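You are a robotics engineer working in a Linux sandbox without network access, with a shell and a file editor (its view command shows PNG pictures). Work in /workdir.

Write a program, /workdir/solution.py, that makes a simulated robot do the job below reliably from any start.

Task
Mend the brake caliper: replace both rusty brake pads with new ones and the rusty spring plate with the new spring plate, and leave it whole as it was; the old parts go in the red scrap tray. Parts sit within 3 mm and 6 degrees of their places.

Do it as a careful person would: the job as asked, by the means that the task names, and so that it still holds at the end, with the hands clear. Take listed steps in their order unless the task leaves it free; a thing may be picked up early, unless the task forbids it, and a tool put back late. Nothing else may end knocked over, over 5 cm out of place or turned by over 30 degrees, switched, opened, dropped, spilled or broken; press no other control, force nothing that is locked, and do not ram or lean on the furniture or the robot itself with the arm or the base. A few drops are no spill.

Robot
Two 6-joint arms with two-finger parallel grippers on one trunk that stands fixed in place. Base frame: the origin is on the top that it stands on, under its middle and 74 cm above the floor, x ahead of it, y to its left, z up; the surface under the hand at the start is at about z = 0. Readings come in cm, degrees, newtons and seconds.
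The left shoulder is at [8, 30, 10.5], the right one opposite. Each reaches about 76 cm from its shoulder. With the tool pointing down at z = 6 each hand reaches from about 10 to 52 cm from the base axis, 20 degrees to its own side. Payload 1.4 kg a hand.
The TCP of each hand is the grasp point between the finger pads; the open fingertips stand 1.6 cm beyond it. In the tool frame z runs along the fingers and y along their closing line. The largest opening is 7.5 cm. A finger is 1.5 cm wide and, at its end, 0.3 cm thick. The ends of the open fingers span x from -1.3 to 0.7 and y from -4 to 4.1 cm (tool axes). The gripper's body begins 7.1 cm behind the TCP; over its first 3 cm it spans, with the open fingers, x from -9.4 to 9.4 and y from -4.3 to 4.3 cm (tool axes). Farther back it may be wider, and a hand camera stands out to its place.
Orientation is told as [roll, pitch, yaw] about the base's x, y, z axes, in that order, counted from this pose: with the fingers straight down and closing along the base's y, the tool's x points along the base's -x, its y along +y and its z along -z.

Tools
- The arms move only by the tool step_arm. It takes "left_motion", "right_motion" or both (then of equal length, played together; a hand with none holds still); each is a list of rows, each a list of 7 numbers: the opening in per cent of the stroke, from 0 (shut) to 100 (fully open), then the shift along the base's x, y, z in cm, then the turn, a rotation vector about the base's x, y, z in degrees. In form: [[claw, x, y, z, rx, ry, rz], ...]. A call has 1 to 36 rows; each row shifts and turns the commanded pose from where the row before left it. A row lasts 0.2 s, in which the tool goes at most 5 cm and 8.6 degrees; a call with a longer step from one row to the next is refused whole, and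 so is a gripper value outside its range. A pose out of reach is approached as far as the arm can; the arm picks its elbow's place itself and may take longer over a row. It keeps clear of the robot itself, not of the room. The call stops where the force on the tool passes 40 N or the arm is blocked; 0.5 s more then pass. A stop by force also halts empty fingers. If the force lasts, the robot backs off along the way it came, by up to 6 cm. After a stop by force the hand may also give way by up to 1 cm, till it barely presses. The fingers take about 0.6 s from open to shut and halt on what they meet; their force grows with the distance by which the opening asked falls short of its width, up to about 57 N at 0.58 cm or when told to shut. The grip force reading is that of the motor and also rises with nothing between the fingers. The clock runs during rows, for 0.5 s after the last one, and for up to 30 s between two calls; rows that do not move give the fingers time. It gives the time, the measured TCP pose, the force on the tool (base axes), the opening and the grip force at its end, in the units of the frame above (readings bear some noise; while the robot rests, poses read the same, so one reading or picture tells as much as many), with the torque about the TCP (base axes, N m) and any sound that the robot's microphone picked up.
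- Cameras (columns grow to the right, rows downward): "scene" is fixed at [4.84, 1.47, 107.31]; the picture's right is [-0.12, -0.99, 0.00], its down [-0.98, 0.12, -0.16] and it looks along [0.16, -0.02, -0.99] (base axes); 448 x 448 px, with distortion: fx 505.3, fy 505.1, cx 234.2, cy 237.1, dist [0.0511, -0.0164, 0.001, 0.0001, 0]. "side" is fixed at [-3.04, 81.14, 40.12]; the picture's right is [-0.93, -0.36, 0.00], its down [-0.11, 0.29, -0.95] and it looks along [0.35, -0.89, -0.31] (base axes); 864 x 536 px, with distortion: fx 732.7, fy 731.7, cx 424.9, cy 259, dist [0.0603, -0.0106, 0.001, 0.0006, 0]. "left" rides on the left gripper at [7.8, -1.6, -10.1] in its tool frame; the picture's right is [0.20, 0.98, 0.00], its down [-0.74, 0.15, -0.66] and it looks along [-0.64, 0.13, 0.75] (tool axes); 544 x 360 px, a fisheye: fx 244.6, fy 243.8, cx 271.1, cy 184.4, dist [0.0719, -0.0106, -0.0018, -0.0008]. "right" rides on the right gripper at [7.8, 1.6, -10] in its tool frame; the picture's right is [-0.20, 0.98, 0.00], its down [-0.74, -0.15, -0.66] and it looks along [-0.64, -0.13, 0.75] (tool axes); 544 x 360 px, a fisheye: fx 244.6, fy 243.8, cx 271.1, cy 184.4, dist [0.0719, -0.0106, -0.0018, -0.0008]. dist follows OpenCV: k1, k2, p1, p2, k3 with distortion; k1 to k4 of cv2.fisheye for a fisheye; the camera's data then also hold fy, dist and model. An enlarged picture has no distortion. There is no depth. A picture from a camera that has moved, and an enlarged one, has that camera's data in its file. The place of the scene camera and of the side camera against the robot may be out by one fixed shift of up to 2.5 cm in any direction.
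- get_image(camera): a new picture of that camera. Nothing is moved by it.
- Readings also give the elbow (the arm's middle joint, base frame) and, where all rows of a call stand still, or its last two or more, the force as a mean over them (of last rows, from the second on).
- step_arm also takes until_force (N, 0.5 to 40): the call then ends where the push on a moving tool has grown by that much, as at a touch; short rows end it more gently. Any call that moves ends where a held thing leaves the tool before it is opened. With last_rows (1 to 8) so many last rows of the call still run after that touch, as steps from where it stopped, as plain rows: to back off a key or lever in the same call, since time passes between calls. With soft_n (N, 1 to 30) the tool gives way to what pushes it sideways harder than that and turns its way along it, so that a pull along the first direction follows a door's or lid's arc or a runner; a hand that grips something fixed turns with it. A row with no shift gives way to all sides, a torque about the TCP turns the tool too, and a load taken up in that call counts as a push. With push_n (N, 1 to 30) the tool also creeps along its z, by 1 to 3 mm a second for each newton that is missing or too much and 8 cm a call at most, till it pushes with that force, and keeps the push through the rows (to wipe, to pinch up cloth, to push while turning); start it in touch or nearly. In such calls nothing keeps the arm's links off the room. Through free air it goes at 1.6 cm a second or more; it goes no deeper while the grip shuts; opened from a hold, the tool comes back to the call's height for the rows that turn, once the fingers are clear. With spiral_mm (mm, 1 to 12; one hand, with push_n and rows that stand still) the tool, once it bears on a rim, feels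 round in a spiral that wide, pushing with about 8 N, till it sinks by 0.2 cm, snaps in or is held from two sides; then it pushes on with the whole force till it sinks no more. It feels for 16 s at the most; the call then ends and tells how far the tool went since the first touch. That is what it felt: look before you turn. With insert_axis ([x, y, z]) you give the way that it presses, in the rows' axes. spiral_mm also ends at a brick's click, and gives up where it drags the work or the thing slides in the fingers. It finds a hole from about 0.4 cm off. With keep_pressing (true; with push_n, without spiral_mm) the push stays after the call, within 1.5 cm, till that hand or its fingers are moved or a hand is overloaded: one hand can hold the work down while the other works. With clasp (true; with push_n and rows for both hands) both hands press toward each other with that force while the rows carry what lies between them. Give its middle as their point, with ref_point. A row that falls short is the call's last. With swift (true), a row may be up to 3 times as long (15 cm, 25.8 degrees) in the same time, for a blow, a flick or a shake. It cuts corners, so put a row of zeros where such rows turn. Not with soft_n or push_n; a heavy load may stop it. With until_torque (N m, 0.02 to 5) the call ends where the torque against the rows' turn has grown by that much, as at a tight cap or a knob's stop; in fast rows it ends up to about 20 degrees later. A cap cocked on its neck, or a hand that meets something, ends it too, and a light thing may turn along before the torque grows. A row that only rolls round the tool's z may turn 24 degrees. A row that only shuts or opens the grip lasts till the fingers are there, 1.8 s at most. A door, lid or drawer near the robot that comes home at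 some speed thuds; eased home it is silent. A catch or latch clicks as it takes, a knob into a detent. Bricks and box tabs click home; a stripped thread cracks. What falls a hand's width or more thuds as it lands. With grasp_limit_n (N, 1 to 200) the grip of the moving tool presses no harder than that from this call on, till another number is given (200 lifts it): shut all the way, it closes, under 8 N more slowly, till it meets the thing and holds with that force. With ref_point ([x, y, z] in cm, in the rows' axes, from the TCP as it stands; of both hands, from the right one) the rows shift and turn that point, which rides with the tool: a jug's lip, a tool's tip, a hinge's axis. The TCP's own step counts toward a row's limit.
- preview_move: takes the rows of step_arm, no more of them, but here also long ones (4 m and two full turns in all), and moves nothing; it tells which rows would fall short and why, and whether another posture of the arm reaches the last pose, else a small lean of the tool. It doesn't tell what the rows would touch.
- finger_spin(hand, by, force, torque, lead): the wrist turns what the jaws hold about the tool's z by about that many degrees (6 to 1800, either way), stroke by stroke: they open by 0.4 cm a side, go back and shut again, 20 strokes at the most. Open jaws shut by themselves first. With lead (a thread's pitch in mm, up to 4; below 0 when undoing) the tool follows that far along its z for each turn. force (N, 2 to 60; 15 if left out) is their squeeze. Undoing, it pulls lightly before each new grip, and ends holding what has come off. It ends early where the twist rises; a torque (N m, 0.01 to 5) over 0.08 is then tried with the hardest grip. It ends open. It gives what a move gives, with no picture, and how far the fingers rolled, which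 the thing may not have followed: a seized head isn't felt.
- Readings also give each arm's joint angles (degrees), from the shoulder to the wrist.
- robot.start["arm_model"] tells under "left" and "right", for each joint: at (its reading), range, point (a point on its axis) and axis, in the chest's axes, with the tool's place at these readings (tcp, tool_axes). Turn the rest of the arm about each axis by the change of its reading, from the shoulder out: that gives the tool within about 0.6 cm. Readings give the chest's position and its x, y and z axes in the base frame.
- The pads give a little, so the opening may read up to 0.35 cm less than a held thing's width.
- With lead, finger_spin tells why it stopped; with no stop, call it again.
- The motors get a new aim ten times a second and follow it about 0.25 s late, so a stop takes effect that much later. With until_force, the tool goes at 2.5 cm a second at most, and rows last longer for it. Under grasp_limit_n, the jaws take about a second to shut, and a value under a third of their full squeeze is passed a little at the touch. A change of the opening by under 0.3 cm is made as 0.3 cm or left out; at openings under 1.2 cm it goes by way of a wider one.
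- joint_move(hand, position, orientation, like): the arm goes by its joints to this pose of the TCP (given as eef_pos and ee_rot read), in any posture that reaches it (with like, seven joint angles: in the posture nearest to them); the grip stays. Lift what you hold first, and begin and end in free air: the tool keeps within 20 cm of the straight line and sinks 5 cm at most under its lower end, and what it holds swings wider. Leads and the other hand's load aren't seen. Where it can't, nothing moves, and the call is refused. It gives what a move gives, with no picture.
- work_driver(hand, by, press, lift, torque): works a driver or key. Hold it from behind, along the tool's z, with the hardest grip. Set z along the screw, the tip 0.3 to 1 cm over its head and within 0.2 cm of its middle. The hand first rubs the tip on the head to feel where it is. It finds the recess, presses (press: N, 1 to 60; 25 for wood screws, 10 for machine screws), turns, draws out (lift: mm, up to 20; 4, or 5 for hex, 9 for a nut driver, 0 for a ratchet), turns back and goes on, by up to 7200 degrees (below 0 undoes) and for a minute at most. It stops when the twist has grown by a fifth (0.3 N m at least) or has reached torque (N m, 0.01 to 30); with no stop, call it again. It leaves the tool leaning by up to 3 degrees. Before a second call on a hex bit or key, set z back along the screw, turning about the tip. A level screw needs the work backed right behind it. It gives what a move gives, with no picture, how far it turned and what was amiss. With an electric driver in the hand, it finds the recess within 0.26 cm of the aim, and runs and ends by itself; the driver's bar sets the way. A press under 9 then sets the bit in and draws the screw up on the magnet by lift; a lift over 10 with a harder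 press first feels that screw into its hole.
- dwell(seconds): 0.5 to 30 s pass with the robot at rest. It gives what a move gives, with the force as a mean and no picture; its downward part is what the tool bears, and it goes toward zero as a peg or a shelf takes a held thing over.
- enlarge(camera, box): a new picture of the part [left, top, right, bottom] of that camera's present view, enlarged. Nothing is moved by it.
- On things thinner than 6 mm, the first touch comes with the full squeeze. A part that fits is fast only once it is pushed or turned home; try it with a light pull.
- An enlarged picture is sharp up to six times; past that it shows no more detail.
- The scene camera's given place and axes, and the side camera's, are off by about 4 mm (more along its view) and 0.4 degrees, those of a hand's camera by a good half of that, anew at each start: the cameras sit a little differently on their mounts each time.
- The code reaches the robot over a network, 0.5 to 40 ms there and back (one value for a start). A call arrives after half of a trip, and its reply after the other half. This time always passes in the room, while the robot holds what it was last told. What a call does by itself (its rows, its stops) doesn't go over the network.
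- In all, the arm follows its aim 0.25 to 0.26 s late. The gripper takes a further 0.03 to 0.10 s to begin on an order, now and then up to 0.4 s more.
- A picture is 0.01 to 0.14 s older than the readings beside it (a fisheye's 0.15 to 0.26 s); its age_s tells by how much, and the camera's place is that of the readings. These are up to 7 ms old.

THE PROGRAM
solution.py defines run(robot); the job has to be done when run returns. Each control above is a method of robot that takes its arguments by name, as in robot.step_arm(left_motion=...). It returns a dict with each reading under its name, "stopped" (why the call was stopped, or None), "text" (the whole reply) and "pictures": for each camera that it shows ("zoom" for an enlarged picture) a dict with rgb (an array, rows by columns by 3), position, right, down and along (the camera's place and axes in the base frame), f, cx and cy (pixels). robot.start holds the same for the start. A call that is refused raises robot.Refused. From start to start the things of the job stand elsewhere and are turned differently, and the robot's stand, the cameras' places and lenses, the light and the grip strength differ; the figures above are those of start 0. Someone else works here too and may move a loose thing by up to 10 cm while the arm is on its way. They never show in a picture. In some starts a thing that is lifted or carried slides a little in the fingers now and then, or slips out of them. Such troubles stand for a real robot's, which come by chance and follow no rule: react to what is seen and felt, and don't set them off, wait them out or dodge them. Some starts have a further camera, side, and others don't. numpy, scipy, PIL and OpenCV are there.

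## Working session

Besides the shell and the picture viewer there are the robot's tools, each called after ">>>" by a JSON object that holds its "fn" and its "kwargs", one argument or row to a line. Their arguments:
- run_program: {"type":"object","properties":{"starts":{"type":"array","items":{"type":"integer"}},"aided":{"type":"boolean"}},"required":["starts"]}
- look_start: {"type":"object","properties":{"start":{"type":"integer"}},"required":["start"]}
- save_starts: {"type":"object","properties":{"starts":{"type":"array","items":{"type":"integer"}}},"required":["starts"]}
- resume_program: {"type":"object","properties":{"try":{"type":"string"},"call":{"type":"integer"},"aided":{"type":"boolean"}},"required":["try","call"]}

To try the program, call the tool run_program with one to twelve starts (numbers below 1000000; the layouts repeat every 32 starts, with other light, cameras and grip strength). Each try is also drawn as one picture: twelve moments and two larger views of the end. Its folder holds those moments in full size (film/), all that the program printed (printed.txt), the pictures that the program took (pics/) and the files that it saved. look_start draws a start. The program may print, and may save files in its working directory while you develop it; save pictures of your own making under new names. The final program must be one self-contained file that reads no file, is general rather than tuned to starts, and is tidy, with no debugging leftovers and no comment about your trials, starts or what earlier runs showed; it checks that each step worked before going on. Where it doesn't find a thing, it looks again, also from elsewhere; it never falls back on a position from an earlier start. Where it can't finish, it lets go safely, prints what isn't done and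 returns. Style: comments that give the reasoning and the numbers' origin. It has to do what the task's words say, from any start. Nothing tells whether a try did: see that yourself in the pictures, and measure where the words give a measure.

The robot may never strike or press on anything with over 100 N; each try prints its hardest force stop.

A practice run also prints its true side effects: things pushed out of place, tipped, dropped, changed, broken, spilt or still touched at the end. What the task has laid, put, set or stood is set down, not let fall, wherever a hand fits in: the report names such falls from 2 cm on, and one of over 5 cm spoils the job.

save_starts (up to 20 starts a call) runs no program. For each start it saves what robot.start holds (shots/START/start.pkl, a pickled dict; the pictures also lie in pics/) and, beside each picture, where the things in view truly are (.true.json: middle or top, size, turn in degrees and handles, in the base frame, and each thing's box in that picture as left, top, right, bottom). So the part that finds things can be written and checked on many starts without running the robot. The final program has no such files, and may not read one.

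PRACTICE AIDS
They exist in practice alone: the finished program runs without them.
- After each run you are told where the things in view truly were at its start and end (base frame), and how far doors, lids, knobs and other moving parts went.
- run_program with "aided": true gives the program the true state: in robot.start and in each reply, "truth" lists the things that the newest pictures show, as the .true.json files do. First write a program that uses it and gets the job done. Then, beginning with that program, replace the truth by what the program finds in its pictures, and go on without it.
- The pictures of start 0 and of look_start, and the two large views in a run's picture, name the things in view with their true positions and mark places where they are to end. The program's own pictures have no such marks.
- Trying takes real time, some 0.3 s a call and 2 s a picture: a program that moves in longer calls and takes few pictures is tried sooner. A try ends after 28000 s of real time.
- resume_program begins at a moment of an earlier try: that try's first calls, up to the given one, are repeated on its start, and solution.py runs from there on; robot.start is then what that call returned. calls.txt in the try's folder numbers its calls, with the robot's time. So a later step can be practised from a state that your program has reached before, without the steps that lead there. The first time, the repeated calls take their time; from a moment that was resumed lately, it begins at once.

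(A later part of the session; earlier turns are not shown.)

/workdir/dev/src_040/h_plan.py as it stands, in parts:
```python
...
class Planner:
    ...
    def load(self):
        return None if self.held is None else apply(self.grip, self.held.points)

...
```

View /workdir/runs/040_start296/film.png

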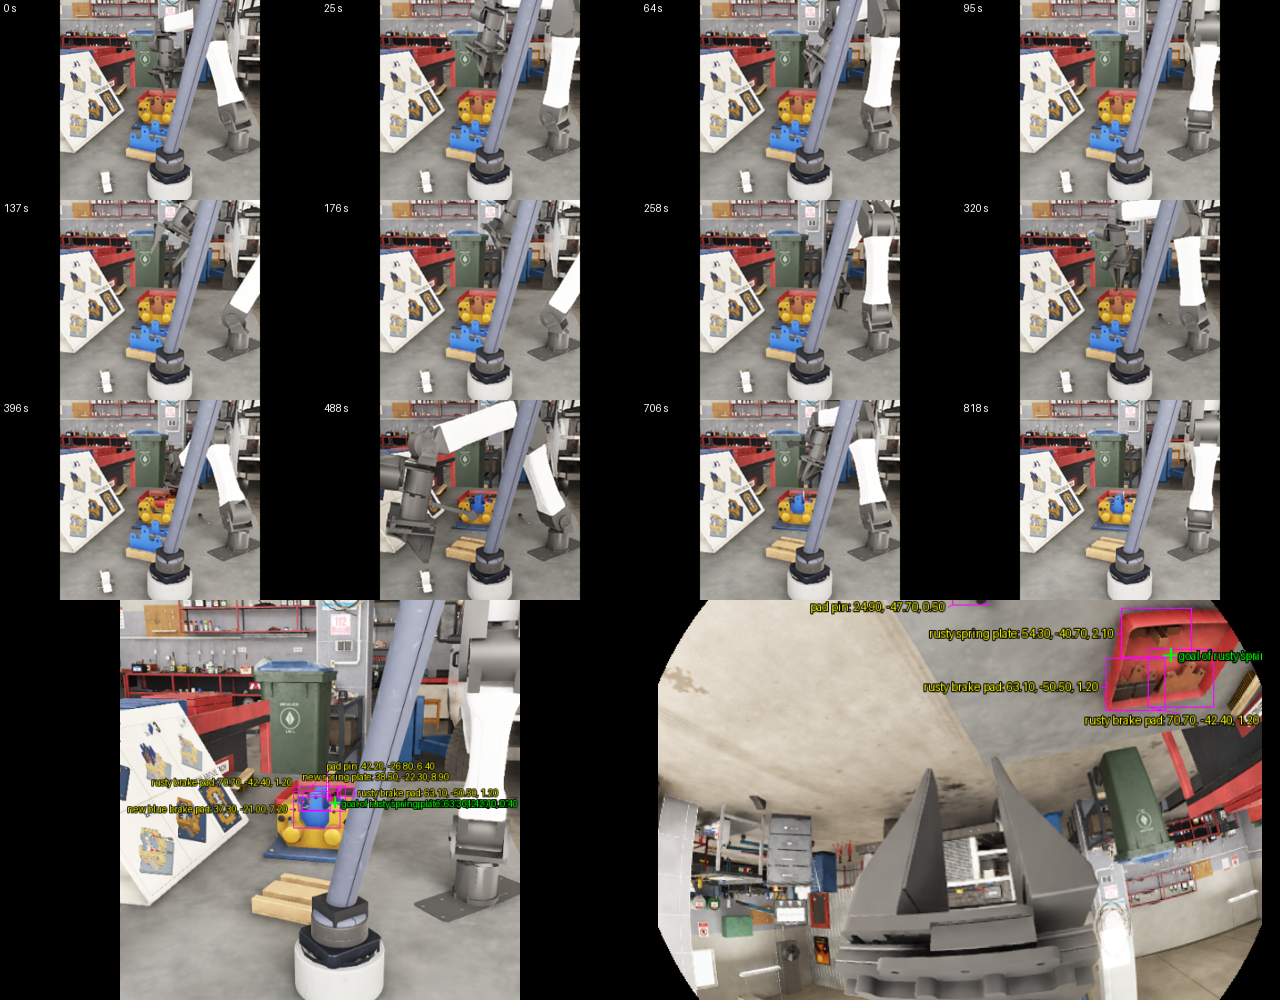

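```bash
cd /workdir && sed -n 344,460p runs/040_start296/log.txt | cut -c1-230
```

```text
===== fit_pin pin #369 852s
===== pick pin  #369 852s
  hold wanted 1.26 tip [ 1.46  0.   -0.5 ] dir [ 0.12  0.   -0.99] world dir [ 0.16 -0.06 -0.99] x [-0.92  0.35 -0.17] 0s
    reaches   travel T [ 10.53 -15.47   6.44] e [-0.05  0.18  0.15] [ 0.3 -0.3  0.1] f [-0.  0.  2.] w 2.83  #370
  f088_PIN sight 0.65 315 [-0.02 -0.09 -0.11 -0.   -0.02 -0.6 ]
    settle    glide  T [ 10.46 -15.77   4.24] e [-0.15 -0.02 -0.04] [-0.   0.2  0. ] f [0. 0. 2.] w 2.83  #373
    settle    glide  T [ 10.67 -15.63   4.28] e [ 0.05  0.13 -0.01] [ 0.1 -0.1  0.2] f [-4. -2. -2.] w 2.83  #374
    settle    glide  T [ 10.7  -15.71   4.27] e [ 0.09  0.04 -0.01] [ 0.1 -0.1 -0. ] f [4. 1. 0.] w 2.83  #375
    close_on  push   T [ 10.43 -15.74   3.02] e [-0.23 -0.01  0.04] [-0.2  0.7  0.1] f [ 1. -1.  2.] w 2.83  #376
    close_on  push   T [ 10.47 -15.81   1.76] e [-0.15 -0.06  0.08] [-0.2  0.6  0. ] f [-1. -0.  3.] w 2.83  #377
    pick      lift   H [  9.58 -16.17   1.27] e [ 0.07  0.06 -0.  ] [ 0.1 -0.1  0.1] f [ 0.  0. -2.] w 1.14  #379
    pick      lift   H [  9.52 -16.19   2.02] e [ 0.02  0.04 -0.02] [-0.1  0.2  0.1] f [ 1.  1. -4.] w 1.14  #380
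    pick      lift   H [  9.34 -16.22   2.72] e [-0.16  0.01 -0.07] [-0.1  0.2  0. ] f [ 1.  0. -5.] w 1.14  #381
    pick      lift   H [  9.48 -16.16   3.54] e [-0.03  0.07  0.01] [-0. -0.  0.] f [-0.  1. -4.] w 1.14  #382
  f089_PIN <genexpr> 0.63 339 [ 0.05 -0.04 -0.06 -0.   -1.94 -0.01]
  grip change NOT SEEN
    reaches   travel H [ 6.91 -3.85 13.42] e [-0.08 -0.04 -0.06] [-0.6  0.2  0. ] f [1. 0. 1.] w 1.14  #385
  f090_CALIPER sight_caliper 0.62 735 [ 0.07 -0.04 -0.01 -0.12 -0.17 -0.08]
    thread_pi glide  H [14.49 -3.83 11.51] e [-0.01 -0.03  0.03] [0.3 0.1 0.2] f [-8. -5. -5.] w 1.14  #388
  f091_PIN <genexpr> 0.48 352 [-0.14  0.06  0.16  0.01  1.66 -0.13]
  f092_PIN <genexpr> 0.56 333 [ 0.1  -0.01  0.05  0.    9.52  0.11]
  f093_PIN <genexpr> 0.58 330 [ 0.15 -0.   -0.15  0.    1.97  0.08]
  grip change [-0.15 -0.    0.19 -0.01 -6.03 -0.08]
    thread_pi glide  H [14.06 -3.78  8.58] e [0.06 0.02 0.11] [ 0.  -0.3  0. ] f [-2. -1.  1.] w 1.14  #391
    settle    glide  H [13.11 -3.74  8.43] e [-0.08  0.06 -0.15] [-0.3  0.4 -0.1] f [8. 6. 2.] w 1.14  #392
    settle    glide  H [13.29 -3.79  8.43] e [ 0.1   0.01 -0.15] [-0.1  0.1 -0.1] f [ 5.  4. -1.] w 1.14  #393
    settle    glide  H [13.17 -3.83  8.57] e [-0.03 -0.02 -0.01] [-0.1  0.   0. ] f [8. 6. 2.] w 1.14  #394
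    thread_pi push   H [12.54 -3.9   8.51] e [-0.06 -0.1  -0.07] [-0.1  0.2 -0. ] f [9. 6. 2.] w 1.14  #395
    thread_pi push   H [12.02 -3.88  8.48] e [ 0.03 -0.09 -0.1 ] [ 0.   0.1 -0.1] f [9. 6. 2.] w 1.14  #396
    thread_pi push   H [11.42 -3.87  8.5 ] e [ 0.02 -0.07 -0.08] [ 0.   0.1 -0.1] f [8. 6. 1.] w 1.14  #397
    thread_pi push   H [10.84 -3.84  8.56] e [ 0.04 -0.04 -0.02] [ 0.1  0.1 -0.1] f [8. 4. 3.] w 1.14  #398
    fit_pin   push   H [10.17 -3.81  8.49] e [ 0.01 -0.01  0.01] [-0.1  0.2 -0.2] f [9. 4. 2.] w 1.14  #399
    fit_pin   push   H [ 9.45 -3.77  8.47] e [-0.01  0.02 -0.01] [ 0.   0.1 -0.3] f [8. 4. 2.] w 1.14  #400
    fit_pin   push   H [ 8.75 -3.71  8.53] e [-0.03  0.09  0.05] [-0.   0.1 -0.2] f [6. 5. 2.] w 1.14  #401
    fit_pin   push   H [ 8.15 -3.66  8.53] e [0.05 0.13 0.05] [ 0.2 -0.1 -0.4] f [6. 5. 2.] w 1.14  #402
    fit_pin   push   H [ 7.47 -3.7   8.55] e [0.05 0.09 0.07] [ 0.3 -0.1 -0.1] f [7. 5. 2.] w 1.14  #403
    fit_pin   push   H [ 6.96 -3.65  8.51] e [0.21 0.13 0.04] [ 0.4 -0.4 -0.3] f [7. 5. 3.] w 1.14  #404
    fit_pin   push   H [ 6.23 -3.6   8.53] e [0.17 0.18 0.06] [ 0.4 -0.4 -0.2] f [7. 5. 3.] w 1.14  #405
    fit_pin   push   H [ 5.66 -3.6   8.57] e [0.27 0.17 0.1 ] [ 0.8 -0.7 -0.5] f [7. 5. 2.] w 1.14  #406
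    fit_pin   push   H [ 5.03 -3.52  8.57] e [0.32 0.25 0.1 ] [ 0.8 -0.8 -0.5] f [7. 5. 4.] w 1.14  #407
    fit_pin   push   H [ 4.47 -3.42  8.62] e [0.45 0.35 0.16] [ 0.9 -1.  -0.6] f [7. 4. 5.] w 1.14  #408
    drive     bear   H [ 4.26 -3.46  8.75] e [-0.2  -0.03  0.1 ] [ 0.1  0.4 -0.2] f [-0. -3. -3.] w 1.14 F 6.0 #409
    drive     bear   H [ 4.24 -3.45  8.81] e [-0.02  0.01  0.07] [ 0.3  0.1 -0.1] f [11.  5.  3.] w 1.14 F 6.6 #410
    drive     bear   H [ 4.24 -3.46  8.84] e [-0.   -0.01  0.03] [ 0.2 -0.1  0. ] f [ 8. -0. -2.] w 1.14 F 8.6 #411
    drive     bear   H [ 4.26 -3.43  8.86] e [0.01 0.02 0.03] [ 0.2 -0.1  0. ] f [ 9. -2. -3.] w 1.14 F 10.6 #412
    drive     bear   H [ 4.27 -3.42  8.84] e [ 0.01  0.02 -0.03] [ 0.1 -0.1  0.1] f [16.  2.  1.] w 1.14 F 12.6 #413
    drive     bear   H [ 4.29 -3.4   8.84] e [0.02 0.02 0.  ] [ 0.  -0.   0.1] f [14. -2. -2.] w 1.14 F 14.6 #414
    drive     bear   H [ 4.31 -3.4   8.88] e [ 0.01 -0.01  0.04] [ 0.2 -0.2 -0. ] f [21.  4.  2.] w 1.14 F 16.6 #415
    drive     bear   H [ 4.33 -3.38  8.88] e [ 0.02  0.02 -0.01] [ 0.1 -0.2 -0. ] f [15. -5. -5.] w 1.14 F 18.6 #416
   >> right hand out of reach, approached as far as the arm can: row 1 (row 1: joint 4 at its end (1 is at the shoulder); short by 0.4 cm and 1.0 degrees)
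TROUBLE the move was stopped: a row was out of reach @bear,play,play,send #417
    drive     bear   H [ 3.63 -3.46  8.86] e [-0.67 -0.07 -0.04] [-0.   1.   0.3] f [20. -0.  1.] w 1.14 F 20.6 #417
===== withdraw #417 908s
    withdraw  glide  H [ 3.64 -3.48  8.87] e [-0.   -0.03  0.01] [ 0.1 -0.1 -0.1] f [23.  5.  3.] w 1.14  #418
    withdraw  glide  H [ 3.62 -3.5   8.84] e [-0.02 -0.05 -0.02] [ 0.2 -0.2 -0. ] f [22.  5.  4.] w 1.14  #419
   >> right hand out of reach, approached as far as the arm can: row 1 (row 1: joint 4 at its end (1 is at the shoulder); short by 1.6 cm and 2.0 degrees)
TROUBLE the move was stopped: a row was out of reach @sail,play,play,send #421
    let_go    glide  T [ 4.07 -3.3  10.24] e [-0. -0. -4.] [0.  0.  0.1] f [18.  3.  3.] w 2.61  #421
===== withdraw #421 912s
   >> right hand out of reach, approached as far as the arm can: row 1 (row 1: joint 4 at its end (1 is at the shoulder); short by 0.9 cm and 1.0 degrees)
TROUBLE the move was stopped: a row was out of reach @lift,play,play,send #422
    withdraw  lift   T [ 4.06 -3.3  10.26] e [-0.01 -0.01 -0.6 ] [-0.  -0.1  0. ] f [22.  6.  4.] w 2.61  #422
===== relocate pin #422 914s
   >> right hand out of reach, approached as far as the arm can: row 2 (row 2: joint 4 at its end (1 is at the shoulder); short by 1.1 cm and 4.0 degrees)
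TROUBLE the move was stopped: a row was out of reach @sail,play,play,send #423
    reaches   travel T [ 4.12 -3.44 10.46] e [ 2.34  2.66 -7.1 ] [ -7.8 -10.9  32.1] f [22. 11. -5.] w 2.59  #423
===== withdraw #423 916s
   >> right hand out of reach, approached as far as the arm can: row 1 (row 1: joint 4 at its end (1 is at the shoulder); short by 1.0 cm and 1.0 degrees)
TROUBLE the move was stopped: a row was out of reach @lift,play,play,send #424
    withdraw  lift   T [ 4.11 -3.44 10.44] e [-0.01  0.   -0.77] [-0.   0.  -0.1] f [22.  8. -6.] w 2.59  #424
===== relocate pin #424 917s
   >> right hand out of reach, approached as far as the arm can: row 1 (row 1: joint 4 at its end (1 is at the shoulder); short by 0.8 cm and 2.0 degrees)
TROUBLE the move was stopped: a row was out of reach @sail,play,play,send #425
    reaches   travel T [ 4.14 -3.5  10.51] e [ 2.36  2.59 -7.05] [ -6.5 -11.   30.1] f [ 23.  11. -10.] w 2.59  #425
===== withdraw #425 918s
   >> right hand out of reach, approached as far as the arm can: row 1 (row 1: joint 4 at its end (1 is at the shoulder); short by 1.0 cm and 0.0 degrees)
TROUBLE the move was stopped: a row was out of reach @lift,play,play,send #426
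    withdraw  lift   T [ 4.12 -3.52 10.51] e [-0.02 -0.02 -0.76] [ 0.1 -0.1 -0. ] f [ 22.  11. -12.] w 2.59  #426
===== relocate pin #426 919s
   >> right hand out of reach, approached as far as the arm can: row 1 (row 1: joint 4 at its end (1 is at the shoulder); short by 0.8 cm and 2.0 degrees)
TROUBLE the move was stopped: a row was out of reach @sail,play,play,send #427
    reaches   travel T [ 4.16 -3.68 10.72] e [ 2.37  2.41 -6.84] [ -5.6 -11.4  27.8] f [ 24.  12. -12.] w 2.58  #427
===== withdraw #427 921s
   >> right hand out of reach, approached as far as the arm can: row 1 (row 1: joint 4 at its end (1 is at the shoulder); short by 1.0 cm and 1.0 degrees)
TROUBLE the move was stopped: a row was out of reach @lift,play,play,send #428
    withdraw  lift   T [ 4.14 -3.71 10.76] e [-0.02 -0.03 -0.72] [ 0.2  0.  -0.1] f [ 23.  10. -12.] w 2.59  #428
===== relocate pin #428 922s
   >> right hand out of reach, approached as far as the arm can: row 1 (row 1: joint 4 at its end (1 is at the shoulder); short by 1.4 cm and 5.0 degrees)
TROUBLE the move was stopped: a row was out of reach @sail,play,play,send #429
    reaches   travel T [ 4.15 -3.86 10.92] e [ 2.37  2.24 -6.65] [ -4.7 -11.6  26.8] f [ 24.  12. -11.] w 2.58  #429
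===== withdraw #429 923s
   >> right hand out of reach, approached as far as the arm can: row 1 (row 1: joint 4 at its end (1 is at the shoulder); short by 1.0 cm and 1.0 degrees)
TROUBLE the move was stopped: a row was out of reach @lift,play,play,send #430
    withdraw  lift   T [ 4.15 -3.86 10.92] e [ 0.   -0.   -0.75] [ 0.   0.1 -0. ] f [ 25.  11. -11.] w 2.58  #430
===== relocate pin #430 924s
   >> right hand out of reach, approached as far as the arm can: row 1 (row 1: joint 4 at its end (1 is at the shoulder); short by 1.4 cm and 5.0 degrees)
TROUBLE the move was stopped: a row was out of reach @sail,play,play,send #431
    reaches   travel T [ 4.14 -3.9  11.01] e [ 2.36  2.19 -6.55] [ -4.3 -11.7  26.2] f [ 23.  11. -13.] w 2.58  #431
===== withdraw #431 926s
   >> right hand out of reach, approached as far as the arm can: row 1 (row 1: joint 4 at its end (1 is at the shoulder); short by 0.7 cm and 1.0 degrees)
   >> stops so far: 1
   >> stopped in row 1 (right hand): the arm was blocked (hand on something outside); the commanded pose is now the measured one
TROUBLE the move was stopped: stopped in row 1 (right hand): the arm was blocked (hand on something outside); the commanded pose is now the measured one @lift,play,play,send #432
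    withdraw  lift   T [ 4.58 -3.8  10.89] e [ 0.44  0.1  -0.62] [ 0.1 -0.9 -0.2] f [ 5.  0. -0.] w 2.66  #432
===== relocate pin #432 927s
   >> stops so far: 1
    reaches   travel T [ 1.35 -6.24 17.88] e [-0.43 -0.15  0.32] [ 0.2  0.9 -0.2] f [5. 3. 2.] w 2.64  #433
   >> stops so far: 1
   >> stops so far: 1
    reaches   travel T [-1.82 -6.27 17.56] e [-0.32 -0.01  0.16] [-0.2 -1.  -0.2] f [2. 3. 4.] w 2.64  #436
   >> stops so far: 1
   >> stops so far: 1
    reaches   travel T [-5.81 -3.27 16.15] e [-0.41  0.02  0.07] [-0.8  0.1 -0.3] f [ 2. -6. -3.] w 2.64  #439
   >> stops so far: 1
  L094_PIN close [ 35.41 -24.83   8.92] 3 truth []
     agree 0.34 [ 39.29 -22.53   7.08] up [ 0.04 -0.43  0.9 ] apart 0.52 16s
   >> stops so far: 1
```

```bash
cd /workdir && cat src/f_chain.py src/g_arm.py
```

```text
# ---------------------------------------------------------------------------
# An arm's geometry
# ---------------------------------------------------------------------------

JOINTS = [0, 1, 3, 4, 5, 6]  # the third of the seven readings is no joint


def read_pose(reply, side):
    R = Rotation.from_euler("xyz", reply[side + "_ee_rot"], degrees=True).as_matrix()
    return pose(reply[side + "_eef_pos"], R @ DOWN)


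class Chain:
    def __init__(self, start, side):
        model, chest = start["arm_model"][side], pose(start["chest position"], square(np.array(start["chest axes"]).T))
        self.home = np.array(model["at"])[JOINTS]
        self.low, self.high = np.array(model["range"])[JOINTS].T
        self.low[2] = 30  # the elbow is straight at 14 degrees, and near there the robot's rows fall short
        self.points = apply(chest, np.array(model["point"])[JOINTS])
        self.axes = unit(np.array(model["axis"])[JOINTS]) @ chest[:3, :3].T
        self.rest = chest @ pose(model["tcp"], square(np.array(model["tool_axes"]).T))
        self.base = self.points[0]

    def mounted(self, M, zero):
        """The same arm on a mount that is off by M, with joints that read less than they are by 'zero'."""
        other = copy.copy(self)
        other.points, other.axes, other.rest = apply(M, self.points), self.axes @ M[:3, :3].T, M @ self.rest
        other.low, other.high = self.low + zero, self.high + zero
        return other

    def walk(self, q):
        """The tool's pose, and each joint's point and axis, at joint angles q."""
        R, p, points, axes = np.eye(3), np.zeros(3), [], []
        for point, axis, angle in zip(self.points, self.axes, q - self.home):
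            points.append(R @ point + p)
            axes.append(R @ axis)
            R = R @ rot(axis * angle)
            p = points[-1] - R @ point
        return pose(p, R) @ self.rest, np.array(points), np.array(axes)

    def forward(self, q):
        return self.walk(q)[0]

    def margin(self, q):
        return np.minimum(q - self.low, self.high - q).min()

    def solve(self, T, q=None):
        """Joint angles for pose T, and their least distance from a limit (very low if out of reach)."""
        if q is None:
            q = self.home.copy()
            to, was = T[:3, 3] - 24 * T[:3, 2] - self.base, self.rest[:3, 3] - self.base
            q[0] += np.degrees(np.arctan2(to[1], to[0]) - np.arctan2(was[1], was[0])) * self.axes[0, 2]
        q = np.array(q, float)
        for _ in range(30):
            F, points, axes = self.walk(q)
            d = gap(F, T)
            miss = np.r_[d[:3], 20 * np.radians(d[3:])]  # a radian counts as the hand's length
            if norm(miss) < 0.005:
                q -= 360 * np.round((q - (self.low + self.high) / 2) / 360)
                return q, self.margin(q)
            J = np.vstack([np.cross(axes, F[:3, 3] - points).T, 20 * axes.T])
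            step = np.degrees(np.linalg.solve(J.T @ J + 0.3 * np.eye(6), J.T @ miss))
            q += step * min(1, 30 / np.abs(step).max())
        return q, -90.0


# ---------------------------------------------------------------------------
# The working arm: its calibration and its moves
# ---------------------------------------------------------------------------

class Trouble(Exception):
    """A step did not go as meant."""


EMPTY = 0.15  # shut fingers that read less than this hold nothing
# Degrees by which friction keeps each joint behind its aim; the aim leads by as much.
LAG = np.array([0.09, 0.19, 0.17, 0.6, 0.6, 0.63])
# Degrees by which the play in its gear keeps each link behind its motor.
PLAY = np.array([0.13, 0.03, 0.02, 0.01, 0.06, 0.05])
# The most by which the tool comes to rest off its aim in free air: as a shift, and as a turn.
SAG = np.array([[1.2], [2.0]])
# Degrees per N m by which each motor stays behind its aim, and by which each link stays behind its motor.
YIELD = 1 / np.array([5.3, 5.3, 5.3, 0.24, 0.24, 0.24])
FLEX = np.array([0.07, 0.07, 0.07, 0.26, 0.3, 0.3])
# The unknowns of the calibration, and their doubt before the first picture: the joints' zeros,
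# the give of the outer four per N m of weight, the arm's mount, the camera's mount, and the
# x, y and yaw of the caliper, which is bolted down and so serves as the yardstick.
ZERO, GIVE, MOUNT, EYE, MARK = slice(0, 6), slice(6, 10), slice(10, 16), slice(16, 22), slice(22, 25)
DOUBT = np.array([1.5, 1.5, 1.5, 2.5, 2.5, 2.5, 0.15, 0.25, 0.3, 0.3, 0.7, 0.7, 0.7, 1, 1, 0.5,
                  0.2, 0.25, 0.3, 0.22, 0.22, 0.22, 5, 5, 10])


class Arm:
    """Poses and joint angles given to and by this class are the true ones, not the readings."""

    def __init__(self, robot, side):
        self.robot, self.side = robot, side
        self.chain, self.real = Chain(robot.start, side), Chain(robot.start, side)
        self.error, self.doubt = np.zeros(25), np.diag(DOUBT ** 2)
        self.error[GIVE] = 0.1, 0.4, 0.5, 0.8
        self.drift, self.effort, self.heading = np.zeros((2, 3)), np.zeros(6), np.zeros(6)
        self.burden, self.opening, self.rested, self.aligned = (0.0, np.zeros(3)), STROKE, True, False
        self.take(robot.start)
        self.aim = read_pose(robot.start, side)
        self.lens = Picture(robot.start["pictures"][side])
        self.eye = inv(self.aim) @ self.lens.T

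    def locate(self, read):
        self.reading = self.chain.solve(read, self.reading)[0]
        self.q = self.reading + self.bend(self.reading, self.error)
        self.T = self.real.forward(self.q)

    def take(self, reply):
        self.reading = np.array(reply[self.side + "_joint angles"])[JOINTS]
        self.locate(read_pose(reply, self.side))
        self.width = reply[self.side + "_finger_gap"]
        self.force = np.array(reply[self.side + "_ft_force"])
        self.text = reply["text"]

    # -- calibration

    def torque(self, q):
        """What the motors exert beyond the arm's own weight; burden is a held thing's weight and its middle."""
        T, points, axes = self.chain.walk(q)
        return self.effort + np.cross(axes, apply(T, self.burden[1]) - points)[:, 2] * self.burden[0] / 100

    def bend(self, q, error):
        """True less read joint angles."""
        T, points, axes = self.chain.walk(q)
        # Rough middles and masses (kg) of the forearm, the two wrist motors and the hand.
        middles = np.array([(points[2] + points[3]) / 2, points[3], points[4], T[:3, 3] - 11 * T[:3, 2]])
        weights = np.outer([0.9, 0.4, 0.35, 0.8], (0, 0, -0.1))
        load = [axes[j] @ np.cross(middles[j - 2:] - points[j], weights[j - 2:]).sum(0) for j in range(2, 6)]
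        return error[ZERO] + np.r_[0, 0, error[GIVE] * load] - FLEX * self.torque(q) - PLAY * self.heading

    def camera(self, error):
        q = self.reading + self.bend(self.reading, error)
        return twist(error[MOUNT]) @ self.chain.forward(q) @ self.eye @ twist(error[EYE])

    def learn(self, pic, fit):
        """A Kalman step from a fit of the caliper; tells whether the fit could be believed."""
        seen = inv(pic.T) @ fit.T

        def miss(error):
            return gap(np.eye(4), inv(flat(*error[MARK])) @ self.camera(error) @ seen)

        # The model is not exact, so what was learnt in other postures counts for a little less.
        self.doubt[ZERO, ZERO] += np.diag(np.square(0.1 * LAG))
        r = miss(self.error)
        J = np.stack([miss(self.error + 0.01 * d) - r for d in np.eye(25)], 1) / 0.01
        # Play in the joints leaves about 0.04 cm and 0.15 degrees unexplained.
        noise = fit.spread + np.diag(np.square([0.04] * 3 + [0.15] * 3))
        weight = np.linalg.inv(J @ self.doubt @ J.T + noise)
        if r @ weight @ r > 60:  # far beyond chance for six numbers: a wrong fit
            return False
        gain = self.doubt @ J.T @ weight
        self.error, self.doubt = self.error - gain @ r, self.doubt - gain @ J @ self.doubt
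        self.real = self.chain.mounted(twist(self.error[MOUNT]), self.error[ZERO])
        self.locate(self.chain.forward(self.reading))
        pic.T = self.camera(self.error)
        fit.T = pic.T @ seen
        return True

    def picture(self, points=None):
        if not self.rested:  # the soft joints creep on, and a picture is a quarter of a second old
            self.take(self.robot.dwell(seconds=0.7))
            self.rested = True
        pic = shoot(self.robot, self.side, self.lens, self.camera(self.error), points)
        self.locate(pic.T @ inv(self.eye))
        pic.T = self.camera(self.error)
        return pic

    # -- moves

    def send(self, steps):
        rows = [[100 * self.opening / STROKE, *map(float, d)] for d in steps]
        for i in range(0, len(rows), 36):
            reply = self.robot.step_arm(**{self.side + "_motion": rows[i:i + 36]})
            self.take(reply)
            self.rested = False
            stop = reply["stopped"] or ("out of reach" in self.text and "a row was out of reach")
            if stop:  # the next rows then count from where the tool is
                self.aim, self.effort = read_pose(reply, self.side), np.zeros(6)
                self.locate(self.aim)
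                raise Trouble(f"the move was stopped: {stop}")
        if self.burden[0] and self.width < EMPTY:
            raise Trouble("the part has left the hand")

    def jaws(self, opening):
        self.opening = opening
        self.send([np.zeros(6)])

    def play(self, path, rest=0, effort=np.zeros(6)):
        """Go through joint angles, a row each, and rest for some rows; effort is torque to exert besides."""
        steps, last, travel, self.effort = [], self.q, np.zeros(6), effort
        for q in path:
            travel = np.clip(travel + q - last, -0.4, 0.4)
            self.heading = np.clip(self.heading + (q - last) / 0.15, -1, 1)
            lead = LAG * np.tanh(travel / 0.2) + YIELD * self.torque(q)
            aim = self.chain.forward(q - self.bend(q, self.error) + lead)
            aim = nudge(aim, (self.drift @ self.swing(q).T).ravel())
            d = gap(self.aim, aim)
            n = int(max(norm(d[:3]) / 4.9, norm(d[3:]) / 8.5)) + 1
            steps += [d / n] * n
            self.aim, last = aim, q
        self.send(steps + [np.zeros(6)] * rest)

    def swing(self, q):
        """The axes that turn with the first joint; in these, the arm's sag is much the same everywhere."""
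        return rot(self.chain.axes[0] * q[0])

    def leans(self):
        """Whether the hand or its load rests on something; friction alone reads as up to 7 N upward."""
        return self.force[2] > 14

    def sail(self, path, rest=0):
        """Play a path through free air; its miss at the end is partly lasting, and is allowed for from then on."""
        self.play(path, rest)
        miss = gap(self.T, self.real.forward(path[-1])).reshape(2, 3)
        if norm(miss[0]) > 1.5:  # more than friction and sag explain
            raise Trouble("something is in the way")
        if not self.leans():
            self.drift = np.clip(self.drift + 0.35 * miss @ self.swing(path[-1]), -SAG, SAG)

    def bear(self, R, force, point):
        """Exert a pure force at a point of the tool, from where it is, while holding its axes at R.

        The wrist is so soft that a plain lead of the aim would tip the hand by a degree a newton.
        """
        at = apply(self.T, point)
        q = self.angles(pose(at - R @ point, R))
        _, points, axes = self.real.walk(q)
        self.play([q], rest=1, effort=np.cross(axes, at - points) @ force / 100)

    def angles(self, T, near=None):
        q, margin = self.real.solve(T, self.q if near is None else near)
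        if margin < 0.5:
            raise Trouble("a pose is out of reach")
        return q

    def glide(self, *goals, pace=1.0, rest=0):
        """Straight lines through poses, at about 'pace' cm a row."""
        path, last = [self.q], self.T
        for goal in goals:
            d = gap(last, goal)
            n = int(max(norm(d[:3]), norm(d[3:]) / 3) / pace) + 1
            for k in range(1, n + 1):
                path.append(self.angles(nudge(last, d * k / n), path[-1]))
            last = goal
        self.sail(path[1:], rest)

    def travel(self, corners, pace):
        """Straight lines in joint space, starting and ending gently."""
        corners = np.array([self.q, *corners])
        length = np.r_[0, np.cumsum(np.abs(np.diff(corners, axis=0) * (1.3, 1.3, 1, 1, 1, 0.6)).max(1) + 1e-6)]
        n = int(length[-1] / pace) + 3
        at = np.cumsum(np.minimum(np.minimum(np.arange(1, n + 1), np.arange(n, 0, -1)), 3))
        self.sail(np.stack([np.interp(at / at[-1] * length[-1], length, c) for c in corners.T], 1), rest=1)

    def settle(self, goal, tolerance=0.1, point=(0, 0, 0)):
        """In free air, go to a pose, and correct until a point that rides with the tool is where it should be."""
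        for _ in range(5):
            self.glide(goal)
            there = norm(apply(goal, point) - apply(self.T, point)) < tolerance and norm(gap(goal, self.T)[3:]) < 0.7
            if there or self.leans():
                break

    def push(self, start, shift, step, give):
        """Go from a pose along a line, a step a call; stop where the tool stays behind by more than 'give'."""
        n = int(np.ceil(norm(shift) / step))
        for k in range(1, n + 1):
            goal = pose(np.multiply(shift, k / n)) @ start
            self.play([self.angles(goal)])
            if gap(self.T, goal)[:3] @ unit(shift) > give:
                return False
        return True

    def drive(self, R, point, way, length):
        """Move a point of the tool along 'way' against a tight fit, with a force that grows until it yields.

        It ends after 'length', at a snap or at the most force that the soft wrist can lead by, and
        gives the force that it has come to.
        """
        start, gone, force = apply(self.T, point), 0.0, 6.0
        for _ in range(40):
            self.bear(R, force * way, point)
            step = (apply(self.T, point) - start) @ way - gone
            gone += step
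            if gone > length or force > 27 or "snap" in self.text or "pop" in self.text:
                break
            force = max(1.0, force + (2 if step < 0.08 else 2.5 * (0.45 - step)))
        return force
```

```bash
cd /workdir && python3 -c "
import pickle
s=pickle.load(open('shots/8/start.pkl','rb'))
print(s['arm_model']['right']['range'], s['arm_model']['right']['at']); print(s['arm_model']['right']['axis'])
"; sed -n 405,422p runs/040_start296/calls.txt | cut -c1-400; cat dev/state.py dev/mock.py; ls runs/040_start296/state*
```

```text
[[-148.0, 173.0], [-88.0, 118.0], [0.0, 0.0], [2.0, 175.0], [-88.0, 88.0], [2.0, 178.0], [-118.0, 118.0]] [0.27, 24.86, 0.0, 72.81, 81.83, 89.51, 0.6]
[[0.0, 0.0, 1.0], [-0.0046, 1.0, 0.0], [0.0, 0.0, 0.0], [-0.0046, 1.0, 0.0], [-0.0046, 1.0, 0.0], [-1.0, -0.0046, -0.0088], [0.0087, 0.0085, -0.9999]]
405 555.4 s step_arm
406 556.1 s step_arm
407 556.8 s step_arm
408 557.5 s step_arm
409 558.5 s step_arm
410 559.4 s step_arm
411 560.3 s step_arm
412 561.2 s step_arm
413 562.2 s step_arm
414 563.1 s step_arm
415 564.0 s step_arm
416 564.9 s step_arm
417 565.7 s step_arm
418 566.8 s step_arm
419 567.5 s step_arm
420 568.4 s step_arm
421 569.2 s step_arm
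422 570.0 s step_arm

# ---- development only: the job's state as a file
import pickle, types
class _P(pickle.Pickler):
    def persistent_id(s,o):
        if type(o).__name__ in('_Counted','Mock'): return 'robot'
        if isinstance(o,Shape):
            for n in 'CALIPER HOLDER TRAY PIN OLD_PAD NEW_PAD OLD_SPRING NEW_SPRING PALM FOOT POLE'.split():
                if globals()[n] is o: return n
        if isinstance(o,type) and globals().get(o.__name__) is o: return o.__name__
    def reducer_override(s,o):
        if isinstance(o,Picture) and o.rgb is not None:
            c=copy.copy(o); c.rgb=None; c._features={}; return c.__reduce_ex__(2)
        return NotImplemented
def dump_state(job,f): _P(open(f,'wb'),2).dump(job)
def load_state(f,robot=None):
    u=pickle.Unpickler(open(f,'rb')); u.persistent_load=lambda n: robot if n=='robot' else globals()[n]; return u.load()
exec(open('/workdir/dev/lib.py').read())
import traceback
from scipy.spatial.transform import Rotation
class Mock:
    class Refused(Exception): pass
    def __init__(s,k):
        s.start=pickle.load(open(f'/workdir/shots/{k}/start.pkl','rb')); s.T={h:read_pose(s.start,h) for h in('left','right')}; s.w=7.5; s.path=[]; s.rows=0; s.calls=0; s.thick=None; s.ch={h:Chain(s.start,h) for h in s.T}; s.q={h:s.ch[h].home for h in s.T}
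    def reply(s):
        r=dict(stopped=None,text='')
        for h,T in s.T.items(): r.update({h+'_eef_pos':T[:3,3],h+'_ee_rot':Rotation.from_matrix(T[:3,:3]@DOWN).as_euler('xyz',degrees=True),h+'_finger_gap':s.w,h+'_ft_force':[0,0,0],h+'_joint angles':np.insert(s.q[h],2,0)})
        return r
    def step_arm(s,**k):
        s.calls+=1
        for h in s.T:
            for r in k.get(h+'_motion',[]): s.T[h]=nudge(s.T[h],np.array(r[1:])); s.w=max(r[0]*.075,s.thick or 0); s.path.append((h,s.T[h],M['step'])); s.rows+=1; s.q[h]=s.ch[h].solve(s.T[h],s.q[h])[0]
        return s.reply()
LAG=LAG*0; YIELD=YIELD*0; FLEX=FLEX*0
M=dict(step='begin')
def _drive(self,R,point,way,length): self.glide(pose(way*max(length-.5,0))@self.T); return 10
Arm.drive=_drive; Arm.bend=lambda s,q,e:np.zeros(6); Arm.bear=lambda *a:None
for n in('sight_caliper','sight','sight_held','sight_lodged'): setattr(Job,n,lambda *a:True)
_co=Job.close_on
def co(s,t,g,w): s.arm.robot.thick=g.thickness-.1; _co(s,t,g,w)
Job.close_on=co
def box(x):
    a,b,c=x['size']
    if x['name']=='leaflet': return Shape(placed(plate(GREY,(-21,21),[(-9.7,0),(9.7,0),(9.7,26.5)]),np.eye(4))),flat(*x['centre'][:2],x['yaw'])
    return Shape(block(GREY,(-a/2,a/2),(-b/2,b/2),(0,c))),flat(*x['centre'][:2],x['yaw'])
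def seek(s,*things,least=1):
    tr=list(M['tr'].values()); C=true_pose(tr,'rusty spring plate')
    for t in things: t.put({'caliper':C,'tray':C@move(31.5,3.5)}[t.name] if t.name in('caliper','tray') else M.get(t.name,true_pose(tr,t.name)@turn(z=180*int(os.environ.get('TW',0)))))
    P=np.c_[GRID.reshape(-1,2),np.full(GRID.size//2,.2)]; d=np.full(len(P),9.)
    for sh,T in list(M['ob'].values())+[(t.shape,t.T) for t in s.things if t.T is not None]+s.plan.fixed: d=np.minimum(d,sh.distance(apply(inv(T),P)))
    s.bare=(d>1).reshape(GRID.shape[:2])
    if least>1:
        for l in LOOKOUTS[:least]: s.plan.go(s.lookout(*l))
Job.seek=seek
def calibrate(s):
    M['job']=s
    for view in [(18, 0, 22, 0), (15, -50, 25, 15), (13, -95, 28, 0), (13, -40, 45, -15), (13, 40, 45, 15),(13, 95, 28, 0), (13, 50, 25, -20), (11, 0, 15, 0), (12, 0, 25, 30), (12, 0, 25, -30)]:
        T=s.plan.vantage(apply(s.caliper.T,(0,0,5)),*view)
        if T is not None: s.plan.go(T)
    s.park()
Job.calibrate=calibrate
def persist(s,step,part):
    M['step']=n=step.__name__; t1=time.time()
    try: step(s,part)
    except Trouble as e:
        M['out'].append(f'{n}:{e} @'+','.join(f'{x.name}:{x.lineno}' for x in traceback.extract_tb(e.__traceback__)[1:4])); s.plan.held=None; s.arm.burden=(0,np.zeros(3)); part.put(None); s.arm.travel([s.plan.raised(s.arm.q,20)],5)
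    if n=='scrap' and part.T is not None: M['out'].append('%s'%np.round(part.offset[:2,3]).astype(int).tolist())
    if time.time()-t1>12: M['out'].append(f'{n} slow {time.time()-t1:.0f}')
Job.persist=persist
_sd=Job.set_down
def sd(s,place,end,carrier=None):
    if carrier: pass
    elif s.plan.held.shape is not PIN: M['out'].append('regrasp '+s.plan.held.name)
    else: M['out'].append('pin%s'%np.round(place[:2,3]).astype(int).tolist())
    _sd(s,place,end,carrier)
Job.set_down=sd
def mock(k):
    r=Mock(k); tr=M['tr']=all_truth(k); t0=time.time(); out=M['out']=[]; M['step']='begin'
    ob=M['ob']={n:box(tr[n]) for n in ['leaflet','caliper cleaner aerosol','pad paste tub','caliper brush'] if n in tr}
    import io
    with contextlib.redirect_stdout(io.StringIO()) as o: run(r)
    if 'mended' not in o.getvalue(): out.append(o.getvalue()[:60])
    q={}; ch={h:Chain(r.start,h) for h in r.T}
    for h,T,n in r.path:
        q[h]=ch[h].solve(T,q.get(h))[0]; Tt,jt,ax=ch[h].walk(q[h]); P=np.vstack([apply(T,np.vstack([PALM_POINTS,*FINGER_POINTS])),jt[3:5]]); rad=np.r_[np.zeros(len(P)-2),4.5,4.5]
        for on,o in ob.items():
            d=distance(P,[o],3,rad)
            if d<3: out.append(f'{n} near {on[:11]} {d:.1f}')
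    seen={}
    for o in out: key=o.rsplit(' ',1)[0] if 'near' in o else o; seen[key]=min(seen.get(key,o),o,key=lambda v:float(v.rsplit(' ',1)[1]) if 'near' in v else 0)
    print(k,'%.0fs'%(time.time()-t0),r.calls,r.rows,list(seen.values()),flush=True)
if __name__=='__main__':
    for k in map(int,sys.argv[1:]): mock(k)
runs/040_start296/state_090.pkl
runs/040_start296/state_127.pkl
runs/040_start296/state_161.pkl
runs/040_start296/state_189.pkl
runs/040_start296/state_221.pkl
runs/040_start296/state_253.pkl
runs/040_start296/state_295.pkl
runs/040_start296/state_333.pkl
runs/040_start296/state_369.pkl
```

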